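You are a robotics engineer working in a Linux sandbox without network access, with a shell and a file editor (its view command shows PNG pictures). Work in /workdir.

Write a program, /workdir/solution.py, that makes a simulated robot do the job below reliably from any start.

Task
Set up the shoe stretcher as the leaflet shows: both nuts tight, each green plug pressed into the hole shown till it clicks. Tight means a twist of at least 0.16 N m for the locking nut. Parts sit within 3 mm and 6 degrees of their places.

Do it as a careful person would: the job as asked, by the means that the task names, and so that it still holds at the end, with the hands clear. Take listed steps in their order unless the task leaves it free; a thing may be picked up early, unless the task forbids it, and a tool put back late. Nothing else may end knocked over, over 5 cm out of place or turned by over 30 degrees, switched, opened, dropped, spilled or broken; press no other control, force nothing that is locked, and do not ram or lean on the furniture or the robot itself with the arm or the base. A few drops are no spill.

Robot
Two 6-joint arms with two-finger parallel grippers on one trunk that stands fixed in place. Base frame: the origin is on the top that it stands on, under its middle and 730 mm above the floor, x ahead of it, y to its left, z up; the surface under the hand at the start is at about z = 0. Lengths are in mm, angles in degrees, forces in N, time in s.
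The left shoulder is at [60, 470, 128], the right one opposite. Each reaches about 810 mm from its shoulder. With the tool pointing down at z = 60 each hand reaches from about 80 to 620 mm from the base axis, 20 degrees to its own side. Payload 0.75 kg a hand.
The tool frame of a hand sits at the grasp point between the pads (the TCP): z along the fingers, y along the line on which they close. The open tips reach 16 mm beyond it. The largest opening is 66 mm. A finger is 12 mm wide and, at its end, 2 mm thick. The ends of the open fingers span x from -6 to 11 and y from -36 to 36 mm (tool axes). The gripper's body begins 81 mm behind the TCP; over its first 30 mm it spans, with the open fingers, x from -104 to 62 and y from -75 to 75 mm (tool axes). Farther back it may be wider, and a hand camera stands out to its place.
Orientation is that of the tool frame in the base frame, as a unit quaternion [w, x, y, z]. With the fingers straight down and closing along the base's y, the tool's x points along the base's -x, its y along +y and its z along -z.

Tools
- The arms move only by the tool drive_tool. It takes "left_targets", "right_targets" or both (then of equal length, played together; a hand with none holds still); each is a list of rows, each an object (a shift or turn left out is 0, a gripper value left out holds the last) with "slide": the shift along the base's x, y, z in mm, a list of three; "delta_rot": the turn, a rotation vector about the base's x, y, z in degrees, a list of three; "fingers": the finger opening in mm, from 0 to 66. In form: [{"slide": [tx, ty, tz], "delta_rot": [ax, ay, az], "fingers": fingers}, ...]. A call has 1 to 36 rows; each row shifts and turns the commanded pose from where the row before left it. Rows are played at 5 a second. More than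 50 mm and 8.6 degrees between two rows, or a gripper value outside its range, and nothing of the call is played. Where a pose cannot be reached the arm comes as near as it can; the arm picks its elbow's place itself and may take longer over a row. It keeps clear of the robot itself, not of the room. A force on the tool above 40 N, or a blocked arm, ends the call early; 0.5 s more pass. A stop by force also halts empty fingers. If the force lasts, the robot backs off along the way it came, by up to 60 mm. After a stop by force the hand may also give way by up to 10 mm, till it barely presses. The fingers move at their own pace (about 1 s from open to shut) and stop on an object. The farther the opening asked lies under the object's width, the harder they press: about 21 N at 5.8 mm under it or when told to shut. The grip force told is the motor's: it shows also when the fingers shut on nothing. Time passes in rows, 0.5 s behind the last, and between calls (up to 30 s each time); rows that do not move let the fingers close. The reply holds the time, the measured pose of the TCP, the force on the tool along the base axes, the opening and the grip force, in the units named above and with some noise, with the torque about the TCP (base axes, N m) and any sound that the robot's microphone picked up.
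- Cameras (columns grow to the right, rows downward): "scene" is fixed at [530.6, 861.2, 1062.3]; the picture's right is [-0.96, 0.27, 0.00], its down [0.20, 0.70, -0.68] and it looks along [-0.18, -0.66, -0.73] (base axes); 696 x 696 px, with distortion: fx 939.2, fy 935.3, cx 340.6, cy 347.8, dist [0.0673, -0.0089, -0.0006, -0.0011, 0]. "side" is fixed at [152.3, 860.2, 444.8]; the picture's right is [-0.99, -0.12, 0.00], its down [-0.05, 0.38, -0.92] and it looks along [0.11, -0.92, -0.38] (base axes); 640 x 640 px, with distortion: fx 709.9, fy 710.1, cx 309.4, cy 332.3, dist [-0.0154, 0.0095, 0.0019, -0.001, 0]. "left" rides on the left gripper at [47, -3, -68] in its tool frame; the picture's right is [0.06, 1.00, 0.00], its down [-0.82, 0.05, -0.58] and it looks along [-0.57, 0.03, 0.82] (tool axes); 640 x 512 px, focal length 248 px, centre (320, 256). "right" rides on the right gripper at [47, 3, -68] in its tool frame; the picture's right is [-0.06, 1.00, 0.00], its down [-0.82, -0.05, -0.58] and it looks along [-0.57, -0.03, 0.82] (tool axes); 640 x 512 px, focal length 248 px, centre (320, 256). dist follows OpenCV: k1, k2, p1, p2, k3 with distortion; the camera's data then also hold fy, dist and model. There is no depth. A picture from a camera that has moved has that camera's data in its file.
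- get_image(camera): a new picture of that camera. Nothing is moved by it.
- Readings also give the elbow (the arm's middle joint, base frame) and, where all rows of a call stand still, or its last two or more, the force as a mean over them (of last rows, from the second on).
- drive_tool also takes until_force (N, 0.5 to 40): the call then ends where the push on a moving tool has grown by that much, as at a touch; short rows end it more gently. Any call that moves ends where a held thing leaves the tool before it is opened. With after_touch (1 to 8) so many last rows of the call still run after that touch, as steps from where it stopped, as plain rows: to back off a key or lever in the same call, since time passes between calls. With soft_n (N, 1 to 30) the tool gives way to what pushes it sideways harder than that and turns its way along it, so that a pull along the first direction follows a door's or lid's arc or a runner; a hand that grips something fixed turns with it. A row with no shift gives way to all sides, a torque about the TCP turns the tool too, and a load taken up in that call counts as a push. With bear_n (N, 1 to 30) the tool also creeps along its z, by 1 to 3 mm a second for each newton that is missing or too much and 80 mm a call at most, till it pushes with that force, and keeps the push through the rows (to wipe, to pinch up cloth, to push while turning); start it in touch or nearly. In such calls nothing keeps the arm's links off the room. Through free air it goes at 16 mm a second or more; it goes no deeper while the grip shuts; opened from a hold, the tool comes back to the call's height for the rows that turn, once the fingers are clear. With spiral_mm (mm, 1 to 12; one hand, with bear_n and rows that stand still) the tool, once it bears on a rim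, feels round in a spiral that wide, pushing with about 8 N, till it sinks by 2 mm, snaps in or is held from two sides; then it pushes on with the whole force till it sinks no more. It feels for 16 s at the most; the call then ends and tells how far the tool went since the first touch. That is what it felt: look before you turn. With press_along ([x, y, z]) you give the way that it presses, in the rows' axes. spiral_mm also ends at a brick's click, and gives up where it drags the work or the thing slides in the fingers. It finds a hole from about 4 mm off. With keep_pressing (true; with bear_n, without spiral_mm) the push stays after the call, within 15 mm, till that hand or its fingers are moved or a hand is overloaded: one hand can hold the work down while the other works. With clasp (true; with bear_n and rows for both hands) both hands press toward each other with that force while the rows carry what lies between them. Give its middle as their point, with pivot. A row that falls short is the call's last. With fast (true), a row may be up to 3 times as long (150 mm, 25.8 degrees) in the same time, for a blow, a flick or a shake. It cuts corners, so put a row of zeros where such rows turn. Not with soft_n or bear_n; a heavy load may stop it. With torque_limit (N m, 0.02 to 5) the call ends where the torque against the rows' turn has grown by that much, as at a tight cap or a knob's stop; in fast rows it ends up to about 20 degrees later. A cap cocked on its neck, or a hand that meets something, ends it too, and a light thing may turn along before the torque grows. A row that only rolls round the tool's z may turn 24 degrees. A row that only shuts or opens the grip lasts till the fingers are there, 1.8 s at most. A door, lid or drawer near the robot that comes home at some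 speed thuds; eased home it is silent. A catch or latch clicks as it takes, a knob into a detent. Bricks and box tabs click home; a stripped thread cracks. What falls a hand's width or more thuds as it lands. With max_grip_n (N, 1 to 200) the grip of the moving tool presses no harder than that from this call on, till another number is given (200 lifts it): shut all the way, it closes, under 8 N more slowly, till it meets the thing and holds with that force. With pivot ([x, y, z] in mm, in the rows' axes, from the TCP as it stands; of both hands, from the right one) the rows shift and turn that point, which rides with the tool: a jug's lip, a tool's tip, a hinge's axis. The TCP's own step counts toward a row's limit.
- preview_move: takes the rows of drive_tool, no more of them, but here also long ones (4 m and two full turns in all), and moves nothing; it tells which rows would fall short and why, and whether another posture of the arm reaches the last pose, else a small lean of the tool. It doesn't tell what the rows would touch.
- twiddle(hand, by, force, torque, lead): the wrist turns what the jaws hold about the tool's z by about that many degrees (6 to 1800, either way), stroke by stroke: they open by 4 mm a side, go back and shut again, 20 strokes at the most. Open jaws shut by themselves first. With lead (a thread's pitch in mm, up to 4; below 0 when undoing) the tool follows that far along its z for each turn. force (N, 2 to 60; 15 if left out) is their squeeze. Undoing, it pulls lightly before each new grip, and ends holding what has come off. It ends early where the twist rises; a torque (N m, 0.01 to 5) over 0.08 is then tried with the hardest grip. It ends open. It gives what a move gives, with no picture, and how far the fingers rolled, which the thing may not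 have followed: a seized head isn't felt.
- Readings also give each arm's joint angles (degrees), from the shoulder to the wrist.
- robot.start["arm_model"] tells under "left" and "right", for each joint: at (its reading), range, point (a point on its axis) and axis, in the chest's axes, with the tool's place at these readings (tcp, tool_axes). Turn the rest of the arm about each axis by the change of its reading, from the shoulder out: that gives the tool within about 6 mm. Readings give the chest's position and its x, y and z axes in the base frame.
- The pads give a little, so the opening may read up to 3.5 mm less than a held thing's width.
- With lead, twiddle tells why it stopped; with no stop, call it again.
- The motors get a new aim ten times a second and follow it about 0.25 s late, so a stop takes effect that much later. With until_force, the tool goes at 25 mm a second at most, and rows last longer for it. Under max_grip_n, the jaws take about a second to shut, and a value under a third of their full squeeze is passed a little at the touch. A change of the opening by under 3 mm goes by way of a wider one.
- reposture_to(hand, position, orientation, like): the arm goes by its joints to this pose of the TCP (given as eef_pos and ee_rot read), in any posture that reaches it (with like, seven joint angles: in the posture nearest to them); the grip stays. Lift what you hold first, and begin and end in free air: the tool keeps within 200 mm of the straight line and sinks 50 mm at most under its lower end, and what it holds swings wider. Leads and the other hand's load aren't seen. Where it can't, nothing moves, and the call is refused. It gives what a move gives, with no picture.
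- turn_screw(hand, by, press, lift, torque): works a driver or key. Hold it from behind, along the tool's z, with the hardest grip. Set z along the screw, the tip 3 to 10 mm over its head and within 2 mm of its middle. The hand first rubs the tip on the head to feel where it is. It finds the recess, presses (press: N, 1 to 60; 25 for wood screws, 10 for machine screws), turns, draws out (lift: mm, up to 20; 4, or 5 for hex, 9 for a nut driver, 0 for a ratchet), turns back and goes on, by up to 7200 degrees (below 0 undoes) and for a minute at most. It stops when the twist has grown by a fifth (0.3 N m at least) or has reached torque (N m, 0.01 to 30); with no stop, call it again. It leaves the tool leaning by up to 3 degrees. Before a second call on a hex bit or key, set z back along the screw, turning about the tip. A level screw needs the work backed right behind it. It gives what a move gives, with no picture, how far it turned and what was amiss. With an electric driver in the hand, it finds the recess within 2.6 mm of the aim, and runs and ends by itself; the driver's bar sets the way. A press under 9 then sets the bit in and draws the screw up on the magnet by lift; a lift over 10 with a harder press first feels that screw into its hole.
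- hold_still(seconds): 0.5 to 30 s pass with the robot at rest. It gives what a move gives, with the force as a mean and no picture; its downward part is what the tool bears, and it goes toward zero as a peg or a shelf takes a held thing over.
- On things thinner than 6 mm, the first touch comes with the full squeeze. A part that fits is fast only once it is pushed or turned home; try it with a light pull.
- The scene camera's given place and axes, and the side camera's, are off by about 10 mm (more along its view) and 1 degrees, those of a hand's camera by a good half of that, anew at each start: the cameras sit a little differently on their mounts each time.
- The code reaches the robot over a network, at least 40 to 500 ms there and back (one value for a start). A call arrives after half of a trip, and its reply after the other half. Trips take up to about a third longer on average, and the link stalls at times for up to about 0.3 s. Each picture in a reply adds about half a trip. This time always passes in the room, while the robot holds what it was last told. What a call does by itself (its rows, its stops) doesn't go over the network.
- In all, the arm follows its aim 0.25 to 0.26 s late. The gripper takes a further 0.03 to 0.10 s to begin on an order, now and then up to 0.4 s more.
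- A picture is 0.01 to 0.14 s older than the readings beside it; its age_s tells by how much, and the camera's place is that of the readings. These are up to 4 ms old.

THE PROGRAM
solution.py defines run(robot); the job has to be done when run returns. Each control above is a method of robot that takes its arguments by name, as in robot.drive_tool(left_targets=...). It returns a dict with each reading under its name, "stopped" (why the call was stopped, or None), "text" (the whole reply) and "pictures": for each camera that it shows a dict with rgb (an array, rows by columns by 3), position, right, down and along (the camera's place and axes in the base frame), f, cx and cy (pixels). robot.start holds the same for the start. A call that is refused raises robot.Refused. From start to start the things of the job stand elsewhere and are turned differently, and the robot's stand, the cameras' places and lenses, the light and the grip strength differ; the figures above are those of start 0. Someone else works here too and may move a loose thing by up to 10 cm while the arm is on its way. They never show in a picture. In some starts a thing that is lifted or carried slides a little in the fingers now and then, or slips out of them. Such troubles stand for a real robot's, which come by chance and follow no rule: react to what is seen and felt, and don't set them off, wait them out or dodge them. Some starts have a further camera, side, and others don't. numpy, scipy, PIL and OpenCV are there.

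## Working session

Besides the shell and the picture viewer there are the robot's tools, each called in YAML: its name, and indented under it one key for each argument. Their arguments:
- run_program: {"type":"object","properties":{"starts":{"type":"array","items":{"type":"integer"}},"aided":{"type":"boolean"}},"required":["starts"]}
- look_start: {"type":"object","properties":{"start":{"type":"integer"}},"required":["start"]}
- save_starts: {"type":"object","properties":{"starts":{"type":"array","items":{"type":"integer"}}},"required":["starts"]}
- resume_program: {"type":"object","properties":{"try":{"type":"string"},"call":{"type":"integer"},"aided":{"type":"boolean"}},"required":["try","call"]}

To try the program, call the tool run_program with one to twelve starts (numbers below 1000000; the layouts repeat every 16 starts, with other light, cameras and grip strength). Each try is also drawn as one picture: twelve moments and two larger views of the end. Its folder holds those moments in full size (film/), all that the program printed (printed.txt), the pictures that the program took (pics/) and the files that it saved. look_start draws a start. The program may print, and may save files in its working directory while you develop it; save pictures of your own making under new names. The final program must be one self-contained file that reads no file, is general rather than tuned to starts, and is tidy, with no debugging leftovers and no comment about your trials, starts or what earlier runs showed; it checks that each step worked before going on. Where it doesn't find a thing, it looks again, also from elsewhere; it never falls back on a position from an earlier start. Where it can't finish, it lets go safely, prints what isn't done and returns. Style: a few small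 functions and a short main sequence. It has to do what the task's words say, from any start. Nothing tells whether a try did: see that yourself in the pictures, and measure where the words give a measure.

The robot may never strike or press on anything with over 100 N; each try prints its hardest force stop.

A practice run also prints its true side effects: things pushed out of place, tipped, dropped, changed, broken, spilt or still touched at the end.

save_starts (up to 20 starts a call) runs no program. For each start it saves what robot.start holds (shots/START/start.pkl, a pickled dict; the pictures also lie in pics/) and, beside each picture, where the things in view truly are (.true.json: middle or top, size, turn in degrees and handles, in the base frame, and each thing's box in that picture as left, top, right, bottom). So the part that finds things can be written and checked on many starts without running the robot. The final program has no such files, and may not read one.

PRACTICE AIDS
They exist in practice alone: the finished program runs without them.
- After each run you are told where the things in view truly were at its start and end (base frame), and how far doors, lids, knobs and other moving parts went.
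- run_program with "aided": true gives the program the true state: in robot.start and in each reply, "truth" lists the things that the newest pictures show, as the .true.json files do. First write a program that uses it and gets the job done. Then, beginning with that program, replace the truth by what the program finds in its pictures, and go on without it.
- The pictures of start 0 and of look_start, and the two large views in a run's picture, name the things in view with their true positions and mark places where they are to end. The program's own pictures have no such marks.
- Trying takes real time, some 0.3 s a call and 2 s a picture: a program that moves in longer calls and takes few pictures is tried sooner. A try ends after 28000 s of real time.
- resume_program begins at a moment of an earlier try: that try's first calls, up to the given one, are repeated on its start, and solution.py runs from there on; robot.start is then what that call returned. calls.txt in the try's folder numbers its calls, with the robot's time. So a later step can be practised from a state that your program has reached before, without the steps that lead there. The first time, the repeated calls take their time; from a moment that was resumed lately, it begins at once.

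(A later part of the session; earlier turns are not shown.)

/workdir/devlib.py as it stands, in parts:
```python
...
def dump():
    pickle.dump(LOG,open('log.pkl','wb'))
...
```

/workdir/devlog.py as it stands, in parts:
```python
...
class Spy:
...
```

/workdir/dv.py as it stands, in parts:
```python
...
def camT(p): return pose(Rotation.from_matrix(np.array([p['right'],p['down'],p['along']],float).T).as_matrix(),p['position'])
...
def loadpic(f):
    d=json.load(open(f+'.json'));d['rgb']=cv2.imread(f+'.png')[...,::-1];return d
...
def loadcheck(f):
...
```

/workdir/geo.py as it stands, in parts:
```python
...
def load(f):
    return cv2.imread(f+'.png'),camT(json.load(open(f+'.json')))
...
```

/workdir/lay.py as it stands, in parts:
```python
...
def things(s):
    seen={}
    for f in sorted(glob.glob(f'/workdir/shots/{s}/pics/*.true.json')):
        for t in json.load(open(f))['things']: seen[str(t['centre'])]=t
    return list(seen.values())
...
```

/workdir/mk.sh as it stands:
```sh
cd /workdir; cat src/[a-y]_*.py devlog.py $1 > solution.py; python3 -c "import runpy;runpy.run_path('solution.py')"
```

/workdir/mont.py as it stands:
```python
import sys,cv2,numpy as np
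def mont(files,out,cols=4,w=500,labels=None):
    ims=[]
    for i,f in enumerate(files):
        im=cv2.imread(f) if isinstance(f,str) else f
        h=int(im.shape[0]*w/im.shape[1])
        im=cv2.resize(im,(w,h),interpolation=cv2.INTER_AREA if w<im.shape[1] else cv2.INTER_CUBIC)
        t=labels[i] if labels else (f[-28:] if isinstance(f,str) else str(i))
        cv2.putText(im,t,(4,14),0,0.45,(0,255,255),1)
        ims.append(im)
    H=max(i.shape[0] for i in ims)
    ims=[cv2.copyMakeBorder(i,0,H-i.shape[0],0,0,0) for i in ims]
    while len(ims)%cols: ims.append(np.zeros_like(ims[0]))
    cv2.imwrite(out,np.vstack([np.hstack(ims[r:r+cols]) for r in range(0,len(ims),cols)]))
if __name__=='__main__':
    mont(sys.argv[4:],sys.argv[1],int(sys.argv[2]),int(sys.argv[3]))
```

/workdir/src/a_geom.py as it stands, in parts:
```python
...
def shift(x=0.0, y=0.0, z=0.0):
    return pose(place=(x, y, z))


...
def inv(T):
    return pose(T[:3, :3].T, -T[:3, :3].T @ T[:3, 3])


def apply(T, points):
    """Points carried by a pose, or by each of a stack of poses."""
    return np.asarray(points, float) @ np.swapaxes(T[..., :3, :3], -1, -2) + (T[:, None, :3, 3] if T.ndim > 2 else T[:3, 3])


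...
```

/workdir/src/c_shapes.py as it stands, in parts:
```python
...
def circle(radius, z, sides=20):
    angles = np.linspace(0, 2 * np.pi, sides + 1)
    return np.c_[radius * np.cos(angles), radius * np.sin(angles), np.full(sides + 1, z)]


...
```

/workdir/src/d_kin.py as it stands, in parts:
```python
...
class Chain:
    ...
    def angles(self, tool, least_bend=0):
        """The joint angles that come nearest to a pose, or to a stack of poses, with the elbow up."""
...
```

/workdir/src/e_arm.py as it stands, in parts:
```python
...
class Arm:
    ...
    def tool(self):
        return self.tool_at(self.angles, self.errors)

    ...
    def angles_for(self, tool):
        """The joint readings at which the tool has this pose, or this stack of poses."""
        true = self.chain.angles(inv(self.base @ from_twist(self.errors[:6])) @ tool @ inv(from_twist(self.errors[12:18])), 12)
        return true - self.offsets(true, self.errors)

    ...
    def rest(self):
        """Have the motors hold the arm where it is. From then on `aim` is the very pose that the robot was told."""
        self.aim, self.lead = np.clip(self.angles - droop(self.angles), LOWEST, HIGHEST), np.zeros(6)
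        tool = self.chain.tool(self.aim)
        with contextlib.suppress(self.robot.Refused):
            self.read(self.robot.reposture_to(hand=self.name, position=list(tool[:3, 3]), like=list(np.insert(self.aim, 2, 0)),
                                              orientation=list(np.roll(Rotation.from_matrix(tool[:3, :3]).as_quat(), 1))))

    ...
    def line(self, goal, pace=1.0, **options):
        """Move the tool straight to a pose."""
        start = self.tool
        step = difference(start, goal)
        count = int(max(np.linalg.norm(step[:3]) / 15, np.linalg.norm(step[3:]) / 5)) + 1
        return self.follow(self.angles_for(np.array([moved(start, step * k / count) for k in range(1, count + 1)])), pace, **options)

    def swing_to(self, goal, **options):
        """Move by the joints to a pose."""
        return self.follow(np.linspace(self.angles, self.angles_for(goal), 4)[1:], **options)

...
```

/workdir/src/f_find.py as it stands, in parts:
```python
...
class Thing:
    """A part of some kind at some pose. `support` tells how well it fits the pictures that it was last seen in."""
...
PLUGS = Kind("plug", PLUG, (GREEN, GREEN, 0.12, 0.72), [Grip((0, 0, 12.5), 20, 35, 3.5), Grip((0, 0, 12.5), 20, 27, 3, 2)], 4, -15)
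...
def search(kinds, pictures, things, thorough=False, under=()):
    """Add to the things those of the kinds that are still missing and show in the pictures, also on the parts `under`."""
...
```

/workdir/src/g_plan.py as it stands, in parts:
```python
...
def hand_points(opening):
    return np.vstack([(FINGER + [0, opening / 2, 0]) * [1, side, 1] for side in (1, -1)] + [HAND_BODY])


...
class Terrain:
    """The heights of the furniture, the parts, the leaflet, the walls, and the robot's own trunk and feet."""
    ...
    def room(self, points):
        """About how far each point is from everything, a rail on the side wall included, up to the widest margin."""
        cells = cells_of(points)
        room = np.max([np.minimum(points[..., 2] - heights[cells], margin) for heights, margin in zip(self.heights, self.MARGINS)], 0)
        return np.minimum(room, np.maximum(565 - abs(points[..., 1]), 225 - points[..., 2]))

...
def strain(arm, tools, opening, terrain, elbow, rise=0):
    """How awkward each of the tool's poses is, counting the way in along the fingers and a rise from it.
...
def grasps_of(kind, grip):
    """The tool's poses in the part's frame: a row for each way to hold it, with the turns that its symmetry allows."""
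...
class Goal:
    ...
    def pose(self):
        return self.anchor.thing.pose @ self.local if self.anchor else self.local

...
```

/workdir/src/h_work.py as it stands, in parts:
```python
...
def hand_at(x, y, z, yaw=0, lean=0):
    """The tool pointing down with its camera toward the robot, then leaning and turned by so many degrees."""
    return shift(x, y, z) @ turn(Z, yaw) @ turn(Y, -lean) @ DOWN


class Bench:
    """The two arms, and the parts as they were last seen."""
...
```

View /tmp/m.png

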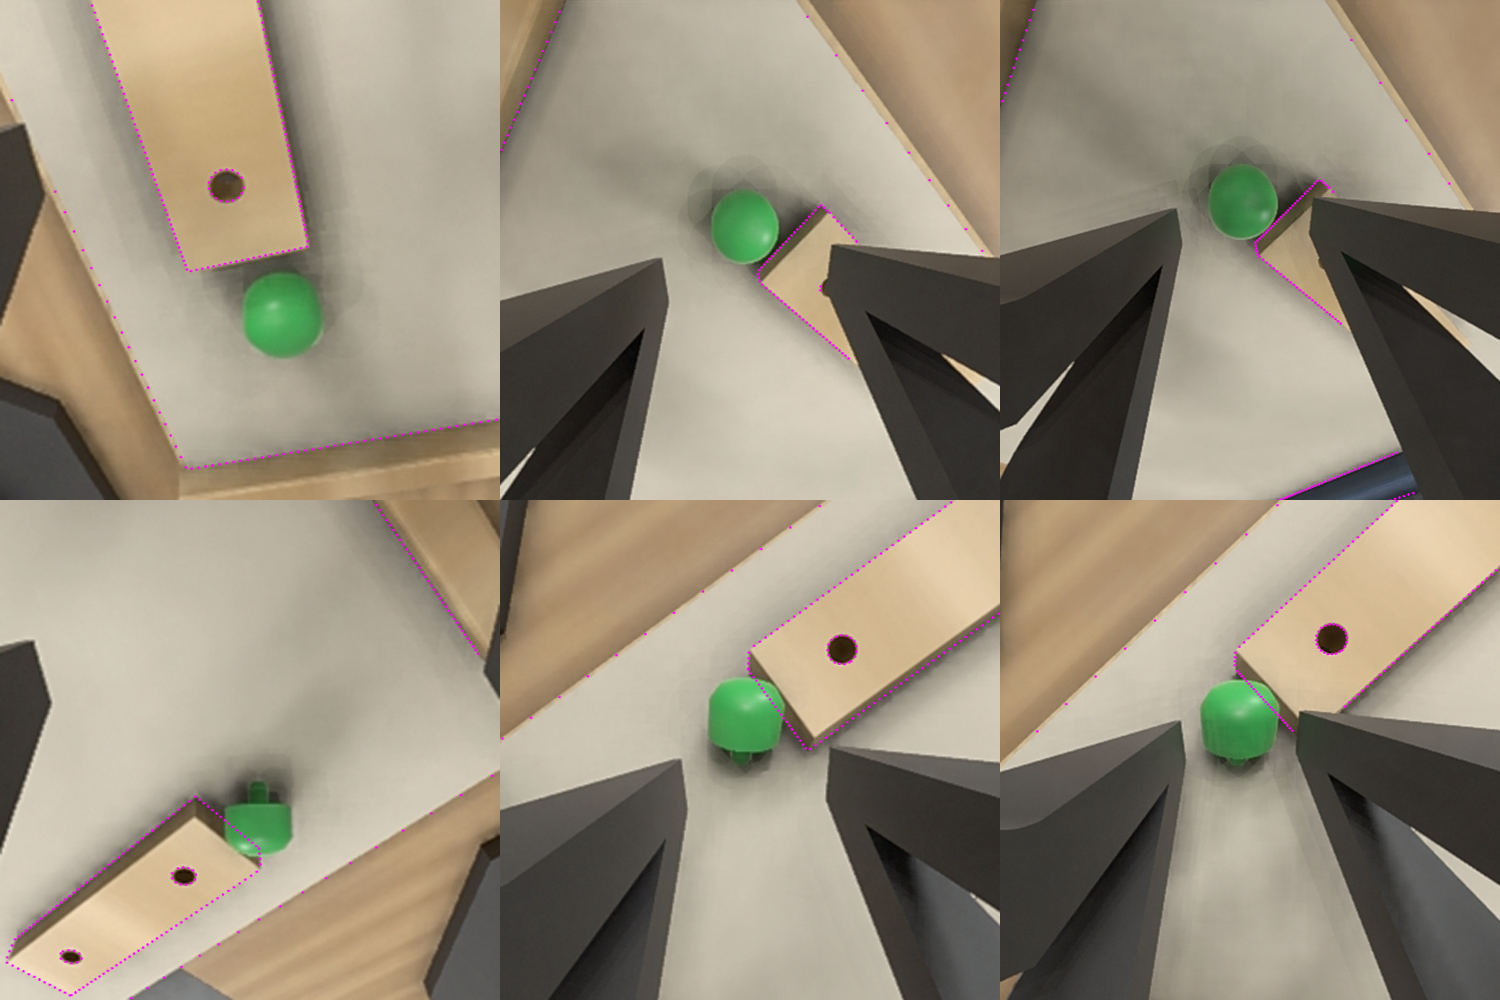

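```bash
cd /workdir && cat > t56.py <<'E'
from dv import *
b,goals=loadcheck('runs/024_start60/check732.pkl')
for t in b.things: print(t.kind.name,t.middle.round())
th=[t for t in b.things if t.kind is PLUGS and t.middle[1]<-300][0]
b.things.remove(th);th=Thing(PLUGS,shift(-105.1,-338,11.7))
ter=Terrain(b.things,b.arms[0].base);G=grasps_of(PLUGS,PLUGS.grips[0]);lean=np.degrees(np.arctan2(G[:,0,2,0],-G[:,0,2,2]))
for l in (0,-15):
    row=G[abs(lean-l).argmin()];T=th.pose@row
    c=strain(b.arms[1],T,35,ter,45);pts=hand_points(35);r=ter.room(apply(T,pts))
    for k in range(24): print(l,T[k,:3,1].round(2),'%.2f'%c[k],'%.1f'%r[k].min(),pts[r[k].argmin()].round(),b.arms[1].angles_for(T[k]).round())
E
python3 t56.py
```

```text
plug [-186.  232.   15.]
plug [-105.  168.   27.]
plug [-105. -337.   28.]
pale heel block [97. 71. 62.]
dark heel block [ 97. -72.  60.]
locking nut [ 95. -72.  99.]
locking nut [95. 72. 97.]
long pale toe block [-60.  44.  66.]
short pale toe block [-50. 100.  67.]
long dark toe block [-60. -43.  67.]
short dark toe block [ -50. -100.   67.]
plug [-33. -97.  90.]
0 [0. 1. 0.] inf 0.0 [ 9. 18. 16.] [ 20. -16. 146.   3.  50.  27.]
0 [-0.26  0.97  0.  ] inf 0.0 [-2. 18. 16.] [ 21. -16. 146.   3.  50.  12.]
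0 [-0.5   0.87  0.  ] inf 0.0 [-2. 18. 16.] [ 21. -15. 146.   3.  50.  -3.]
0 [-0.71  0.71  0.  ] 0.83 2.0 [-2. 18. 16.] [ 21. -15. 146.   3.  50. -18.]
0 [-0.87  0.5   0.  ] inf 2.0 [ 30.  75. -81.] [ 21. -16. 146.   3.  50. -33.]
0 [-0.97  0.26  0.  ] inf -82.0 [ 30.  75. -81.] [ 21. -16. 146.   3.  50. -48.]
0 [-1.  0.  0.] inf -82.0 [ 10.  75. -81.] [ 22. -16. 146.   4.  50. -63.]
0 [-0.97 -0.26  0.  ] inf -82.0 [-10.  75. -81.] [ 22. -16. 147.   4.  50. -78.]
0 [-0.87 -0.5   0.  ] inf -82.0 [-30.  75. -81.] [ 22. -16. 147.   4.  50. -93.]
0 [-0.71 -0.71  0.  ] inf -101.0 [-30.  60. -62.] [  22.  -16.  147.    4.   50. -108.]
0 [-0.5  -0.87  0.  ] inf -82.0 [-30.  75. -81.] [  22.  -16.  147.    4.   50. -123.]
0 [-0.26 -0.97  0.  ] inf -78.0 [-91.   7. -85.] [  22.  -16.  147.    4.   50. -138.]
0 [-0. -1.  0.] inf -78.0 [-91. -22. -85.] [  21.  -17.  147.    4.   50. -153.]
0 [ 0.26 -0.97  0.  ] inf -78.0 [-91. -22. -85.] [  21.  -17.  147.    4.   50. -168.]
0 [ 0.5  -0.87  0.  ] inf -78.0 [-91. -22. -85.] [ 21. -17. 147.   3.  50. 177.]
0 [ 0.71 -0.71  0.  ] inf -78.0 [-91. -22. -85.] [ 21. -17. 147.   3.  50. 162.]
0 [ 0.87 -0.5   0.  ] inf -82.0 [-30. -75. -81.] [ 21. -17. 147.   3.  50. 147.]
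0 [ 0.97 -0.26  0.  ] inf -101.0 [-30. -60. -62.] [ 20. -17. 147.   3.  50. 131.]
0 [ 1. -0.  0.] inf -82.0 [-30. -75. -81.] [ 20. -16. 147.   3.  50. 116.]
0 [0.97 0.26 0.  ] inf -82.0 [-30. -75. -81.] [ 20. -16. 147.   3.  50. 101.]
0 [0.87 0.5  0.  ] inf -82.0 [ 10. -75. -81.] [ 20. -16. 147.   3.  50.  86.]
0 [0.71 0.71 0.  ] inf -82.0 [ 30. -75. -81.] [ 20. -16. 147.   3.  50.  71.]
0 [0.5  0.87 0.  ] inf -82.0 [ 30. -75. -81.] [ 20. -16. 147.   3.  50.  56.]
0 [0.26 0.97 0.  ] inf -1.3 [ 9. 18. 16.] [ 20. -16. 146.   3.  50.  41.]
-15 [0. 1. 0.] inf -118.7 [ 62. -10. -62.] [ 28. -25. 156.  -9.  38.  43.]
-15 [-0.26  0.97  0.  ] inf -118.7 [ 62. -10. -62.] [ 23. -27. 156.  -1.  36.  18.]
-15 [-0.5   0.87  0.  ] inf -118.7 [ 62. -10. -62.] [ 18. -26. 156.   8.  36. -10.]
-15 [-0.71  0.71  0.  ] inf -118.7 [ 62.  10. -62.] [ 13. -25. 155.  16.  38. -35.]
-15 [-0.87  0.5   0.  ] inf -109.6 [ 27.  60. -62.] [  9. -23. 154.  21.  41. -58.]
-15 [-0.97  0.26  0.  ] inf -109.6 [ 27.  60. -62.] [  7. -20. 152.  24.  45. -76.]
-15 [-1.  0.  0.] inf -92.1 [ 30.  60. -81.] [  6. -18. 150.  24.  48. -92.]
-15 [-0.97 -0.26  0.  ] inf -86.9 [ 10.  75. -81.] [   6.  -15.  147.   23.   52. -106.]
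-15 [-0.87 -0.5   0.  ] inf -76.5 [-30.  75. -81.] [   7.  -12.  145.   21.   55. -118.]
-15 [-0.71 -0.71  0.  ] inf 0.0 [-30.  75. -81.] [   9.  -10.  143.   18.   58. -130.]
-15 [-0.5  -0.87  0.  ] inf 0.1 [ -2. -18.  16.] [  11.   -8.  141.   15.   60. -140.]
-15 [-0.26 -0.97  0.  ] inf -33.9 [-105.   22. -105.] [  14.   -7.  139.   12.   62. -151.]
-15 [-0. -1.  0.] inf -56.9 [-91.  22. -85.] [  16.   -6.  138.    9.   63. -161.]
-15 [ 0.26 -0.97  0.  ] inf -33.9 [-105.  -22. -105.] [  20.   -5.  138.    5.   63. -171.]
-15 [ 0.5  -0.87  0.  ] inf -56.9 [-91. -22. -85.] [ 23.  -5. 138.   2.  63. 180.]
-15 [ 0.71 -0.71  0.  ] inf -56.9 [-91. -22. -85.] [ 26.  -6. 138.  -2.  63. 170.]
-15 [ 0.87 -0.5   0.  ] inf 0.0 [-111.  -22. -105.] [ 29.  -7. 139.  -5.  62. 160.]
-15 [ 0.97 -0.26  0.  ] inf 4.0 [ 10. -21.  10.] [ 31.  -8. 141.  -8.  60. 149.]
-15 [ 1. -0.  0.] inf -76.5 [-30. -75. -81.] [ 34. -10. 143. -12.  58. 139.]
-15 [0.97 0.26 0.  ] inf -86.9 [ 10. -75. -81.] [ 35. -12. 145. -14.  55. 127.]
-15 [0.87 0.5  0.  ] inf -92.1 [ 30. -75. -81.] [ 36. -15. 148. -16.  52. 115.]
-15 [0.71 0.71 0.  ] inf -109.6 [ 27. -60. -62.] [ 36. -18. 150. -17.  48. 101.]
-15 [0.5  0.87 0.  ] inf -109.6 [ 27. -60. -62.] [ 35. -21. 152. -17.  45.  85.]
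-15 [0.26 0.97 0.  ] inf -92.1 [ 30. -75. -81.] [ 32. -23. 154. -15.  41.  66.]
```

```bash
cd /workdir && cat > t57.py <<'E'
from dv import *
ims=[]
for s,c in ((0,'side'),(0,'scene'),(2,'scene')):
    f=f'shots/{s}/pics/000_{c}';f=f if os.path.exists(f+'.png') else f'start0/pics/000_{c}'
    d=loadpic(f);im=cv2.resize(d['rgb'][...,::-1].copy(),None,fx=1.0,fy=1.0);T=inv(camT(d))
    for sd in (1,-1):
      for r,z,col in ((95,0,(0,0,255)),(95,100,(0,255,255)),(95,200,(0,255,0))):
        P=apply(T,circle(r,z,40)+[60,470*sd,0]);uv=P[:,:2]/P[:,2:]*d['f']+[d['cx'],d['cy']]
        cv2.polylines(im,[uv.round().astype(np.int32)],False,col,1)
    ims.append(cv2.resize(im,(800,800)))
cv2.imwrite('/tmp/m.png',np.hstack(ims[:2]))
E
python3 t57.py
```

```text
(no output)
```

View /tmp/m.png

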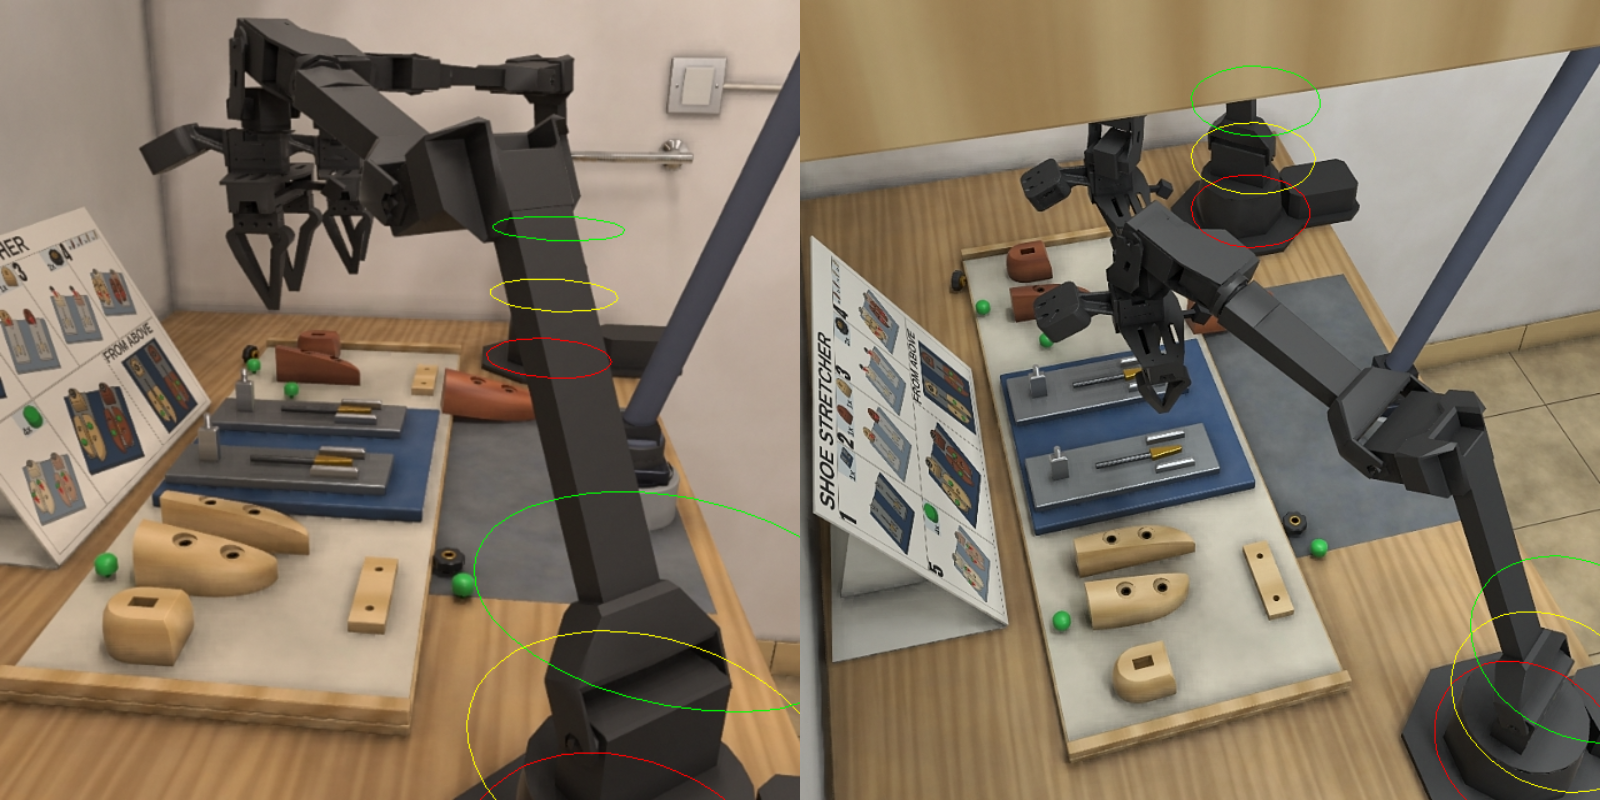

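```bash
cd /workdir && grep -h "out of reach" runs/02*/log.txt | grep -v TROUBLE | cut -c1-260 | sed 's/^ *\[[0-9]* //' | sed 's/t[0-9]*\]//' | sort | uniq -c | sort -rn | head -20; grep -h "blocked" runs/0[12]*/log.txt | grep -v TROUBLE | cut -c1-200 | head -12; grep -n "TROUBLE out of reach" -B12 -A30 runs/024_start57/log.txt | grep -v lower | cut -c1-260
```

```text
      6 drive_tool  right hand out of reach, approached as far as the arm can: row 1 (row 1: the arm would meet the robot's body; short by 3.0 mm and 0.0 degrees)
      5 drive_tool  right hand out of reach, approached as far as the arm can: row 2 (row 2: the arm would meet the robot's body; short by 10.0 mm and 0.0 degrees)
      3 drive_tool  right hand out of reach, approached as far as the arm can: row 2 (row 2: the arm would meet the robot's body; short by 9.0 mm and 0.0 degrees)
      2 drive_tool  right hand out of reach, approached as far as the arm can: row 2 (row 2: the arm would meet the robot's body; short by 8.0 mm and 0.0 degrees)
      1 drive_tool  right hand out of reach, approached as far as the arm can: row 3 (row 3: the arm would meet the robot's body; short by 4.0 mm and 1.0 degrees)
      1 drive_tool  right hand out of reach, approached as far as the arm can: row 24 (row 24: the arm would meet the robot's body; short by 16.0 mm and 3.0 degrees)
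      1 drive_tool  right hand out of reach, approached as far as the arm can: row 2 (row 2: the arm would meet the robot's body; short by 11.0 mm and 0.0 degrees)
      1 drive_tool  right hand out of reach, approached as far as the arm can: row 1 (row 1: the arm would meet the robot's body; short by 9.0 mm and 1.0 degrees)
      1 drive_tool  right hand out of reach, approached as far as the arm can: row 1 (row 1: the arm would meet the robot's body; short by 8.0 mm and 1.0 degrees)
      1 drive_tool  right hand out of reach, approached as far as the arm can: row 1 (row 1: the arm can't take that pose from this posture; short by 0.0 mm and 3.0 degrees)
      1 drive_tool  left hand out of reach, approached as far as the arm can: row 1 (row 1: the arm is stretched; short by 0.0 mm and 3.0 degrees)
      1 drive_tool  left hand out of reach, approached as far as the arm can: row 1 (row 1: the arm can't take that pose from this posture; short by 0.0 mm and 3.0 degrees) | heard: snap
   [479 drive_tool t745] stopped in row 5 (left hand): the arm was blocked (hand on something outside); the commanded pose is now the measured one
   [491 drive_tool t763] stopped in row 4 (left hand): the arm was blocked (hand on something outside); the commanded pose is now the measured one
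   [738 drive_tool t1164] the right forearm leant on something, up to 25 N | stopped in row 3 (right hand): the arm was blocked; the commanded pose is now the measured one
   [740 drive_tool t1167] the right forearm leant on something, up to 29 N | stopped in row 5 (right hand): the arm was blocked; the commanded pose is now the measured one
   [743 drive_tool t1171] the right forearm leant on something, up to 12 N | stopped in row 7 (right hand): the arm was blocked; the commanded pose is now the measured one
   [745 drive_tool t1174] the right forearm leant on something, up to 46 N | hardest press of base, trunk or arm so far: 46 N | stopped in row 4 (right hand): the arm was blocked (forearm on something
   [748 drive_tool t1177] the right forearm leant on something, up to 23 N | hardest press of base, trunk or arm so far: 46 N | stopped in row 4 (right hand): the arm was blocked; the commanded pose i
   [750 drive_tool t1180] the right forearm leant on something, up to 47 N | hardest press of base, trunk or arm so far: 46 N | stopped in row 4 (right hand): the arm was blocked (forearm on something
   [790 drive_tool t1275] the right forearm leant on something, up to 26 N | hardest press of base, trunk or arm so far: 46 N | stopped in row 3 (right hand): the arm was blocked; the commanded pose i
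   [792 drive_tool t1278] the right forearm leant on something, up to 32 N | hardest press of base, trunk or arm so far: 46 N | stopped in row 5 (right hand): the arm was blocked (forearm on something
   [808 drive_tool t1320] the right forearm leant on something, up to 15 N | hardest press of base, trunk or arm so far: 46 N | stopped in row 4 (right hand): the arm was blocked; the commanded pose i
   [810 drive_tool t1323] the right forearm leant on something, up to 29 N | hardest press of base, trunk or arm so far: 46 N | stopped in row 5 (right hand): the arm was blocked (forearm on something
308-    down [-0.4 -0.4  1.7  0.1 -0.  -0. ] open 35.5 grip 29.1 F [6.4 8.6 2.9]
309-    #82 short dark toe block sup 1.01 at [  9.1 -81.3  41.4] t0 d [-0.9 -0.3  1.4 -0.2 -0.1  0.1] | true [ 1.   0.4 -1.2] t0 y-90
310-GOAL short dark toe block t843
311-CHECK call 547 cpu 49
312-      sunk 0.91 0.87 [ 0.5 -1.3  2. ]
313-    #85 plug sup 0.91 at [ -51.7 -506.1    8.7] t90 d [-3.7  6.6 -1.4] | true [ 1.8 -3.5  1.3] t90
314-  move t867 plug right [ 13.8   2.4   3.7 -52.5   0. ] [ -58. -494.    9.] -> [-206.  106.    0.] tilt 90
315-    #86 plug sup 0.96 at [ -51.1 -508.1    8.4] t91 d [ 0.6 -2.  -0.5] | true [ 1.2 -1.5  1.8] t90
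316-    #87 plug sup 0.94 at [ -51.1 -508.1    8.9] t92 d [0.1 0.  0.2] | true [ 1.2 -1.5  1.5] t90
317-    at [0.2 0.4 0.2 0.1 0.1 0.4]
318-    shut [ 0.1  0.1 -0.5 -0.2  0.3  0.4] open 18.4 grip 29.0 F [-1.2 -0.2  1.3]
319-   [571 drive_tool t895] right hand out of reach, approached as far as the arm can: row 24 (row 24: the arm would meet the robot's body; short by 16.0 mm and 3.0 degrees)
320:  TROUBLE out of reach
321-      TIGHT ROUTE -554 [149. 208.] [-182.   92.  105.] [-213. -174.   45.]
322-    #88 held sup 0.82 d [-0.9 -0.2 -0.4  0.1  1.9 -0.1] off [ 0.5  1.9 22.7  0.4  1.9 -0.3] | true [-2.9 -1.8 -3.6] t2
323-      look#89 right sup 0.26 n 10 [-0.  -0.2 -0.2 -0.1 -0.   0. ] moving 0.16
324-    #89 held sup 0.82 d [ 0.1 -0.  -0.1  0.   0.5 -0.1] off [-0.6 -0.6  9.5  0.   0.4  0.2] | true [-2.5 -2.4 -2.4] t4
334-    peck (0, 0) gap 3.5 open 18.4 grip 28.9 F [0.9 0.2 0.8]
335-    #90 plug sup 0.94 at [-205.1 -176.3    2.9] t1 d [ 1.1 -2.4  2.9] | true [-2.  -0.6 -2.8] t0
336-      TIGHT ROUTE -491 [201. 102.] [-246. -179.   46.] [-89. -35. 145.]
337-      look#91 right sup 0.97 n 92 [-2.9  1.9 -0.4  0.   0.   0.5] moving 0.14
338-    #92 short dark toe block sup 0.84 at [  9.7 -81.9  40.2] t1 d [ 0.6 -0.5 -1.3 -0.4  0.1 -0.1] | true [ 0.4  0.6 -0.2] t0 y-90
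339-CHECK call 606 cpu 60
340-      sunk 1.04 1.03 [ 0.1 -0.1  0.5]
341-    #95 plug sup 1.04 at [-207.  -177.4    0.1] t0 d [-2.1 -1.  -2.8] | true [ 0.   0.4 -0. ] t0
342-  move t966 plug right [ 0.7  0.1  0.6 -7.5  0. ] [-207. -177.   14.] -> [-33. -98.  73.] tilt 0
343-    #96 plug sup 1.04 at [-207.2 -177.1    1. ] t0 d [-0.1  0.4  0.8] | true [ 0.2  0.  -0.9] t0
344-    #97 plug sup 1.04 at [-207.  -177.3    1.5] t0 d [ 0.2 -0.2  0.5] | true [ 0.   0.2 -1.4] t0
345-    at [-0.2  0.4 -0.9 -0.2 -0.3  0.2]
346-    shut [-0.3  0.2 -1.  -0.3 -0.4  0.5] open 18.6 grip 28.9 F [0.8 2.7 4.9]
347-    #98 held sup 1.04 d [-0.6 -0.   0.8 -0.  -0.4  0. ] off [ 1.1  1.8 29.1  0.5 -0.3 -0.5] | true [ 0.3  0.7 -1.6] t1
348-    #98 short dark toe block sup 0.93 at [  9.5 -81.3  40.3] t0 d [-0.2  0.6  0.1  0.5 -0.2  0.1] | true [ 0.6  0.3 -0. ] t0 y-90
349-    #99 held sup 1.04 d [ 0.   0.   0.1 -0.   0.6  0. ] off [ 0.1 -0.6 13.8 -0.1  0.9  0.3] | true [ 0.4  0.8 -1.3] t1
350-    #99 short dark toe block sup 0.93 at [  9.8 -81.1  40.6] t0 d [ 0.3  0.2  0.3  0.3 -0.1  0.1] | true [ 0.3  0.3 -0.1] t0 y-90
```

```bash
cd /workdir && cat > exp.py <<'E'
def run(robot):
    robot=Spy(robot);b=Bench(robot);L,R=b.arms
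    L.swing_to(hand_at(200,600,260));R.swing_to(hand_at(300,-300,260));R.rest()
    rng=np.random.default_rng(0);out=[];P=hand_points(44)
    while len(out)<700:
        T=hand_at(rng.uniform(90,330),rng.uniform(-600,200),rng.uniform(15,130),rng.uniform(-180,180),rng.uniform(-55,55)*rng.choice([1,1,.3]))
        a=R.chain.angles(T,12)
        if not ((a>[-150,-95,28,-120,22,-163])&(a<[150,64,165,120,120,163])).all(): continue
        Q=apply(T,P)
        if Q[:,2].min()<2: continue
        df=np.hypot(Q[:,0]-60,Q[:,1]+470)[Q[:,2]<200].min();dt=np.hypot(Q[:,0],Q[:,1]).min()
        if not (40<df<120 if len(out)%2 else 35<dt<130): continue
        tools=[R.chain.tool(x) for x in np.linspace(R.aim,a,14)]
        rows=[dict(slide=list(s[:3]),delta_rot=list(s[3:])) for s in map(difference,tools,tools[1:])];rows[0]['fingers']=44.
        try: txt=robot.r.preview_move(right_targets=rows)['text']
        except robot.Refused as e: txt='REFUSED %s'%e
        out.append((T,a,txt))
    pickle.dump(out,open('prev.pkl','wb'))
E
sh mk.sh exp.py
```

```text
(no output)
```

run_program:
  starts: [2]
  aided: true

```text
start 2: the program ran to its end; ended at 61 s after 705 calls; force stops 0; side effects: none; picture: runs/025_start2/film.png
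truly, at the start (base frame, mm): long pale toe block middle [380.0, 183.0, 38.0], turned -90.0 degrees; short pale toe block middle [390.0, 262.0, 38.0], turned -90.0 degrees; pale heel block middle [412.0, 350.0, 32.0], turned -90.0 degrees; long dark toe block middle [380.0, -193.0, 38.0], turned -90.0 degrees; short dark toe block middle [390.0, -272.0, 38.0], turned -90.0 degrees; dark heel block middle [412.0, -360.0, 32.0], turned -90.0 degrees; bunion plug middle [148.0, 259.0, 11.0], turned 152.0 degrees; bunion plug middle [154.0, 77.0, 11.0], turned 34.0 degrees; locking nut middle [208.0, 224.0, 20.0], turned 4.0 degrees; bunion plug middle [238.0, -347.0, 23.0], turned 122.0 degrees; bunion plug middle [293.0, -350.0, 23.0], turned 70.0 degrees; locking nut middle [142.0, -192.0, 8.0], turned -130.0 degrees; shoe stretcher bed middle [350.0, -5.0, 53.0], turned -90.0 degrees; cream work board middle [350.0, -5.0, 12.0], turned -90.0 degrees; shoe stretcher leaflet middle [620.0, 90.0, 133.0], turned -90.0 degrees
truly, at the end (base frame, mm): long pale toe block middle [380.0, 183.0, 38.0], turned -90.0 degrees; short pale toe block middle [390.0, 262.0, 38.0], turned -90.0 degrees; pale heel block middle [412.0, 350.0, 32.0], turned -90.0 degrees; long dark toe block middle [380.0, -193.0, 38.0], turned -90.0 degrees; short dark toe block middle [390.0, -272.0, 38.0], turned -90.0 degrees; dark heel block middle [412.0, -360.0, 32.0], turned -90.0 degrees; bunion plug middle [148.0, 259.0, 11.0], turned 152.0 degrees; bunion plug middle [154.0, 77.0, 11.0], turned 34.0 degrees; locking nut middle [208.0, 224.0, 20.0], turned 4.0 degrees; bunion plug middle [238.0, -347.0, 23.0], turned 122.0 degrees; bunion plug middle [293.0, -350.0, 23.0], turned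 70.0 degrees; locking nut middle [142.0, -192.0, 8.0], turned -130.0 degrees; shoe stretcher bed middle [350.0, -5.0, 53.0], turned -90.0 degrees; cream work board middle [350.0, -5.0, 12.0], turned -90.0 degrees
```

```bash
cd /workdir && cat > t58.py <<'E'
from dv import *
import re
O=pickle.load(open('runs/025_start2/prev.pkl','rb'))
import collections
for t,c in collections.Counter(re.sub(r'-?[\d.]+','N',o[2])[:330] for o in O).most_common(8): print(c,t,'\n')
print([o[2] for o in O if 'body' in o[2]][:2])
E
python3 t58.py
```

```text
574 every row is in reach 

53 right hand would fall short: row N (row N: the arm would meet the robot's body; short by N mm and N degrees; no clear posture reaches the last pose from here; it does with the tool turned by [N, N, N] degrees about the base axes) 

29 right hand would fall short: row N, N (row N: the arm would meet the robot's body; short by N mm and N degrees; no clear posture reaches the last pose from here) 

21 right hand would fall short: row N (row N: the arm would meet the robot's body; short by N mm and N degrees; no clear posture reaches the last pose from here) 

11 right hand would fall short: row N, N, N (row N: the arm would meet the robot's body; short by N mm and N degrees; no clear posture reaches the last pose from here) 

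9 right hand would fall short: row N, N (row N: the arm would meet the robot's body; short by N mm and N degrees; no clear posture reaches the last pose from here; it does with the tool turned by [N, N, N] degrees about the base axes) 

3 right hand would fall short: row N, N, N, N (row N: the arm would meet the robot's body; short by N mm and N degrees; no clear posture reaches the last pose from here) 

["right hand would fall short: row 11, 12, 13 (row 11: the arm would meet the robot's body; short by 15.0 mm and 2.0 degrees; no clear posture reaches the last pose from here)", "right hand would fall short: row 13 (row 13: the arm would meet the robot's body; short by 7.0 mm and 0.0 degrees; no clear posture reaches the last pose from here)"]
```

```bash
cd /workdir && cat > t58.py <<'E'
from dv import *
O=pickle.load(open('runs/025_start2/prev.pkl','rb'))
P=hand_points(44);bad=np.array(['body' in o[2] for o in O]);Q=apply(np.array([o[0] for o in O]),P)
rf=np.hypot(Q[...,0]-60,Q[...,1]+470);rt=np.hypot(Q[...,0],Q[...,1]);z=Q[...,2]
foot=np.arange(len(O))%2==1
print(bad[foot].mean(),bad[~foot].mean())
im=np.full((900,1400,3),255,'u1')
for k,(r,sel) in enumerate(((rf,foot),(rt,~foot))):
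    for i in np.flatnonzero(sel&~bad):
        for a,b in zip(r[i],z[i]):
            if a<170: cv2.circle(im,(int(k*700+a*4),int(880-b*2.4)),2,(0,160,0),-1)
    for i in np.flatnonzero(sel&bad):
        j=r[i].argmin();cv2.circle(im,(int(k*700+r[i,j]*4),int(880-z[i,j]*2.4)),4,(0,0,255),-1)
    for a in range(0,171,20): cv2.line(im,(k*700+a*4,0),(k*700+a*4,900),(200,200,200));cv2.putText(im,str(a),(k*700+a*4,895),0,.5,(0,0,0))
    for b in range(0,360,50): cv2.putText(im,str(b),(k*700,int(880-b*2.4)),0,.5,(0,0,0))
cv2.imwrite('/tmp/m.png',im)
E
python3 t58.py
```

```text
0.35714285714285715 0.002857142857142857
```

View /tmp/m.png

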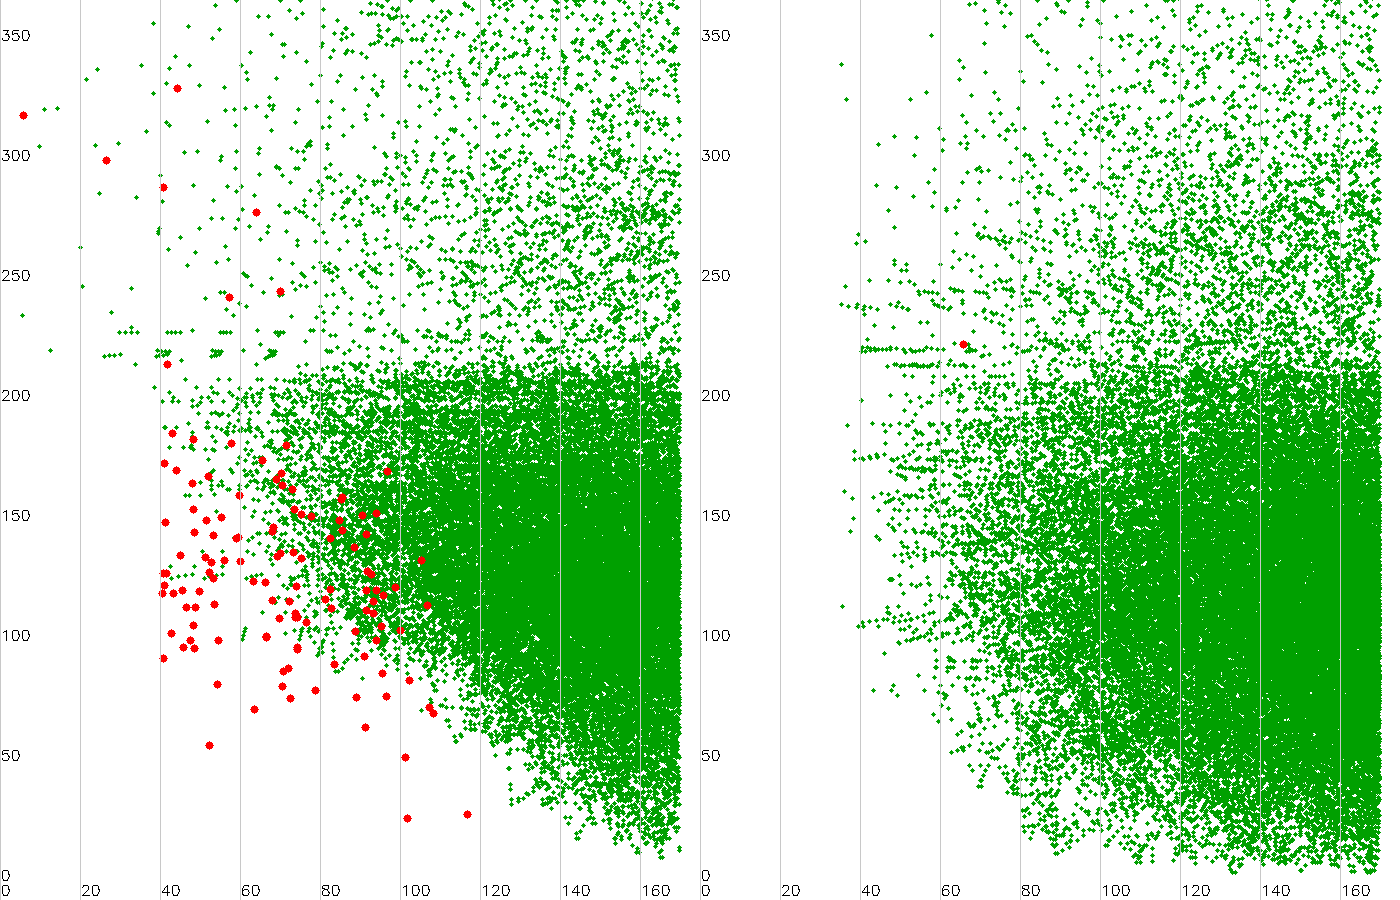

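```bash
cd /workdir && cat >> t58.py <<'E'
import re
last=np.array([bool(re.search(r'13 \(',o[2])) for o in O])
for i in np.flatnonzero(foot&bad):
    m=np.where(z[i]<200,rf[i],999);j=m.argmin()
    if m[j]>72: print('%3.0f z%3.0f'%(m[j],z[i,j]),P[j].round(),apply(inv(O[i][0]),(60,-470,100)).round(),O[i][1].round(),'low r %.0f'%np.where(z[i]<100,rf[i],999).min(),last[i],re.search(r'short by [\d.]+',O[i][2])[0])
for i in np.flatnonzero(~foot&bad): print(O[i][1].round())
print(np.sort([o[1][0] for o,f in zip(O,foot) if not f])[-20:].round())
E
python3 t58.py
```

```text
0.35714285714285715 0.002857142857142857
 72 z116 [ 30.  75. -81.] [102.  92. -79.] [ -9. -36. 160.  11.  50. -57.] low r 82 True short by 20.0
 79 z 79 [-30.  75. -81.] [-13. 154. -94.] [  9. -12. 157. -45.  63. -36.] low r 79 True short by 6.0
 94 z100 [ 30. -75. -81.] [ 103. -133.  -96.] [-20. -23. 156. -15.  42.  70.] low r 94 True short by 14.0
117 z 27 [ 9. 23. 16.] [132.  81.  39.] [-26.   8. 137. -12.  80. -10.] low r 117 True short by 6.0
 93 z127 [ 30.  75. -81.] [ 53. 156. -34.] [ -8. -10. 148. -26.  67. -33.] low r 110 True short by 25.0
102 z 83 [ 29.  48. -40.] [107. 107.  -4.] [ 78.  -3. 145. -17.  72. -18.] low r 102 True short by 11.0
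 91 z152 [-111.  -22. -105.] [-133. -105.  -45.] [ 41. -13. 149.  -9.  56. 154.] low r 111 True short by 4.0
107 z114 [-30.  75. -81.] [-32. 180. -58.] [ -48.    0.  148.   40.   69. -152.] low r 110 True short by 5.0
 74 z111 [-10. -75. -81.] [   1. -149.  -77.] [113.  -6. 156. -45.  73. 154.] low r 74 True short by 10.0
 74 z154 [ 32. -54. -52.] [ 62. -99.  22.] [ 29. -27. 146.  14.  82.  29.] low r 88 True short by 14.0
 92 z129 [ 30.  75. -81.] [115. 107. -51.] [ 28. -27. 153.  -1.  55. -42.] low r 99 True short by 8.0
 93 z116 [-30.  75. -81.] [-59. 162. -59.] [ -35.  -18.  151.   12.   53. -125.] low r 103 True short by 11.0
 77 z107 [ 10.  75. -81.] [  3. 152. -78.] [115.  -4. 155. -45.  73. -25.] low r 77 True short by 6.0
100 z104 [ 30. -75. -81.] [  68. -160.  -45.] [  9.  -0. 148.  30.  66.  26.] low r 105 True short by 15.0
 76 z175 [  45.   -0. -170.] [ 136.  -20. -117.] [ 49. -34. 164.  -5.  34.  15.] low r 87 True short by 9.0
 74 z109 [ 62.  10. -62.] [125.  42. -38.] [ 56. -23. 154.  -4.  61. -13.] low r 94 True short by 9.0
 86 z159 [ 62.  10. -62.] [107.  19.  32.] [ 50. -17. 144.  -3.  82.  -4.] low r 93 True short by 18.0
105 z133 [ 32. -54. -52.] [  65. -131.   20.] [ -8.  -8. 142.  22.  82.  24.] low r 112 True short by 13.0
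 81 z177 [  36.   26. -170.] [ 110.   85. -109.] [-38. -31. 163.  16.  39. -57.] low r 85 True short by 19.0
 92 z121 [ 10.  75. -81.] [  8. 166. -59.] [  48.  -23.  152.   19.   55. -111.] low r 104 True short by 8.0
 72 z 88 [ 62. -10. -62.] [109. -65. -71.] [ 65. -29. 160.   2.  52.  28.] low r 72 True short by 16.0
 74 z109 [ 30. -75. -81.] [  86. -118.  -56.] [ 21. -19. 155.  13.  56.  36.] low r 80 True short by 13.0
 89 z139 [ 62. -10. -62.] [128. -66. -18.] [ -6. -32. 150.   2.  66.  24.] low r 113 True short by 4.0
101 z 51 [  9. -22.  16.] [114. -13.  54.] [-15.   2. 138.   2.  85.   2.] low r 101 True short by 20.0
 86 z145 [-10. -75. -81.] [ -15. -160.  -35.] [ 17. -29. 150.  -2.  59.  98.] low r 117 True short by 4.0
 84 z 90 [-30.  75. -81.] [-23. 159. -89.] [  2. -20. 157. -24.  47. -69.] low r 84 True short by 20.0
 93 z111 [ 30.  75. -81.] [ 80. 153. -68.] [-22. -20. 152.  -3.  49. -59.] low r 104 True short by 13.0
 83 z142 [-30.  75. -81.] [-68. 144. -32.] [  25.  -25.  150.    9.   61. -128.] low r 110 True short by 13.0
 85 z150 [ 30. -75. -81.] [ 109. -104.  -30.] [  2. -32. 151.   1.  62.  42.] low r 109 True short by 5.0
 99 z122 [ 32. -54. -52.] [  96. -109.    4.] [ -6. -16. 145.  14.  73.  25.] low r 107 True short by 7.0
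 75 z152 [ 30.  75. -81.] [ 59. 142. -25.] [-47. -29. 150.  -7.  63. -57.] low r 107 True short by 18.0
 92 z144 [-30.  75. -81.] [-87. 131. -18.] [   7.  -21.  148.   13.   66. -143.] low r 110 True short by 8.0
 92 z112 [-30. -64. -62.] [ -76. -127.  -12.] [ 32.  -7. 147. -22.  73. 157.] low r 98 True short by 5.0
 94 z121 [ 30.  75. -81.] [121. 106. -69.] [-51. -28. 155.   5.  50. -48.] low r 104 True short by 9.0
 74 z 96 [-30. -75. -81.] [ -94. -111.  -92.] [ 55. -26. 160.   7.  43. 121.] low r 74 True short by 9.0
 78 z151 [ 62. -10. -62.] [114. -34.  12.] [ 12. -24. 148.   4.  76.   9.] low r 98 True short by 14.0
 95 z106 [ 27.  64. -62.] [ 68. 131.  -8.] [-10.   1. 146. -26.  77. -19.] low r 97 True short by 14.0
108 z 69 [-30. -75. -81.] [ -25. -181. -118.] [ -0.  -6. 154.  52.  55.  39.] low r 108 True short by 7.0
107 z 72 [-30. -75. -81.] [ -41. -172. -134.] [-51.  -7. 157.  60.  57.  36.] low r 107 True short by 6.0
 73 z 76 [  9. -23.  16.] [ 80. -27.  43.] [ -0. -13. 144.   4.  88.   5.] low r 73 True short by 15.0
 91 z 64 [ 9. 22. 16.] [92. 18. 69.] [ 51.   5. 137.  -3.  92.  -2.] low r 91 True short by 18.0
 97 z 77 [ 9. 23. 16.] [92. 73. 38.] [  2. -17. 143. -10.  84. -16.] low r 97 True short by 19.0
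 89 z103 [ 30.  75. -81.] [115.  99. -83.] [ 65. -26. 158.   3.  46. -45.] low r 96 True short by 8.0
 83 z121 [-30. -75. -81.] [ -47. -154.  -55.] [-34. -20. 152. -15.  56. 127.] low r 106 True short by 28.0
 85 z159 [ 32. -54. -52.] [ 79. -87.  34.] [ 10. -25. 144.  11.  83.  24.] low r 95 True short by 6.0
 96 z 86 [-111.   22. -105.] [-181.   74. -146.] [  30.  -18.  155.  -20.   26. -137.] low r 96 True short by 5.0
 74 z 97 [-30. -75. -81.] [ -40. -148.  -91.] [-50. -23. 158.  37.  56.  57.] low r 74 True short by 7.0
 96 z119 [-30. -75. -81.] [ -60. -158.  -40.] [ 82.  -8. 148. -27.  65. 148.] low r 113 True short by 8.0
102 z 25 [  9. -23.  16.] [ 108. -100.    5.] [-76.   1. 144.  17.  75.  15.] low r 102 True short by 24.0
 97 z170 [ 30. -75. -81.] [  98. -107.   12.] [ 21. -25. 145.  10.  74.  31.] low r 113 True short by 8.0
 94 z153 [-111.   22. -105.] [-114.  114.  -49.] [  41.  -14.  151.   11.   56. -150.] low r 99 True short by 3.0
 75 z134 [ 30. -75. -81.] [  93. -126.  -63.] [ 65. -35. 155. -18.  55.  77.] low r 103 True short by 5.0
 91 z 93 [ 30.  75. -81.] [ 33. 166. -91.] [ -79.  -17.  155.   41.   57. -129.] low r 91 True short by 10.0
 89 z 76 [10. 26. 10.] [66. 96. 31.] [ 25.  -8. 143. -17.  86. -17.] low r 89 True short by 18.0
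 74 z122 [-30.  75. -81.] [-39. 147. -55.] [ -78.  -21.  154.   19.   58. -131.] low r 97 True short by 4.0
 83 z113 [-30.  75. -81.] [-27. 158. -68.] [ 74. -24. 155.  -0.  50. -99.] low r 94 True short by 8.0
 81 z117 [-30.  75. -81.] [-53. 149. -50.] [ -52.  -13.  152.   24.   61. -143.] low r 88 True short by 6.0
 73 z136 [-30.  75. -81.] [-34. 148. -45.] [  63.  -30.  153.   -0.   57. -102.] low r 101 True short by 13.0
 73 z163 [-30. -75. -81.] [ -31. -148.  -17.] [ -5. -32. 149.  -9.  66. 115.] low r 112 True short by 10.0
[ 96.  60.  38. -54.  76. -91.]
[ 89.  90.  90.  90.  92.  92.  93.  93.  94.  94.  95.  95.  96.  97.  97.  98. 103. 103. 106. 108.]
```

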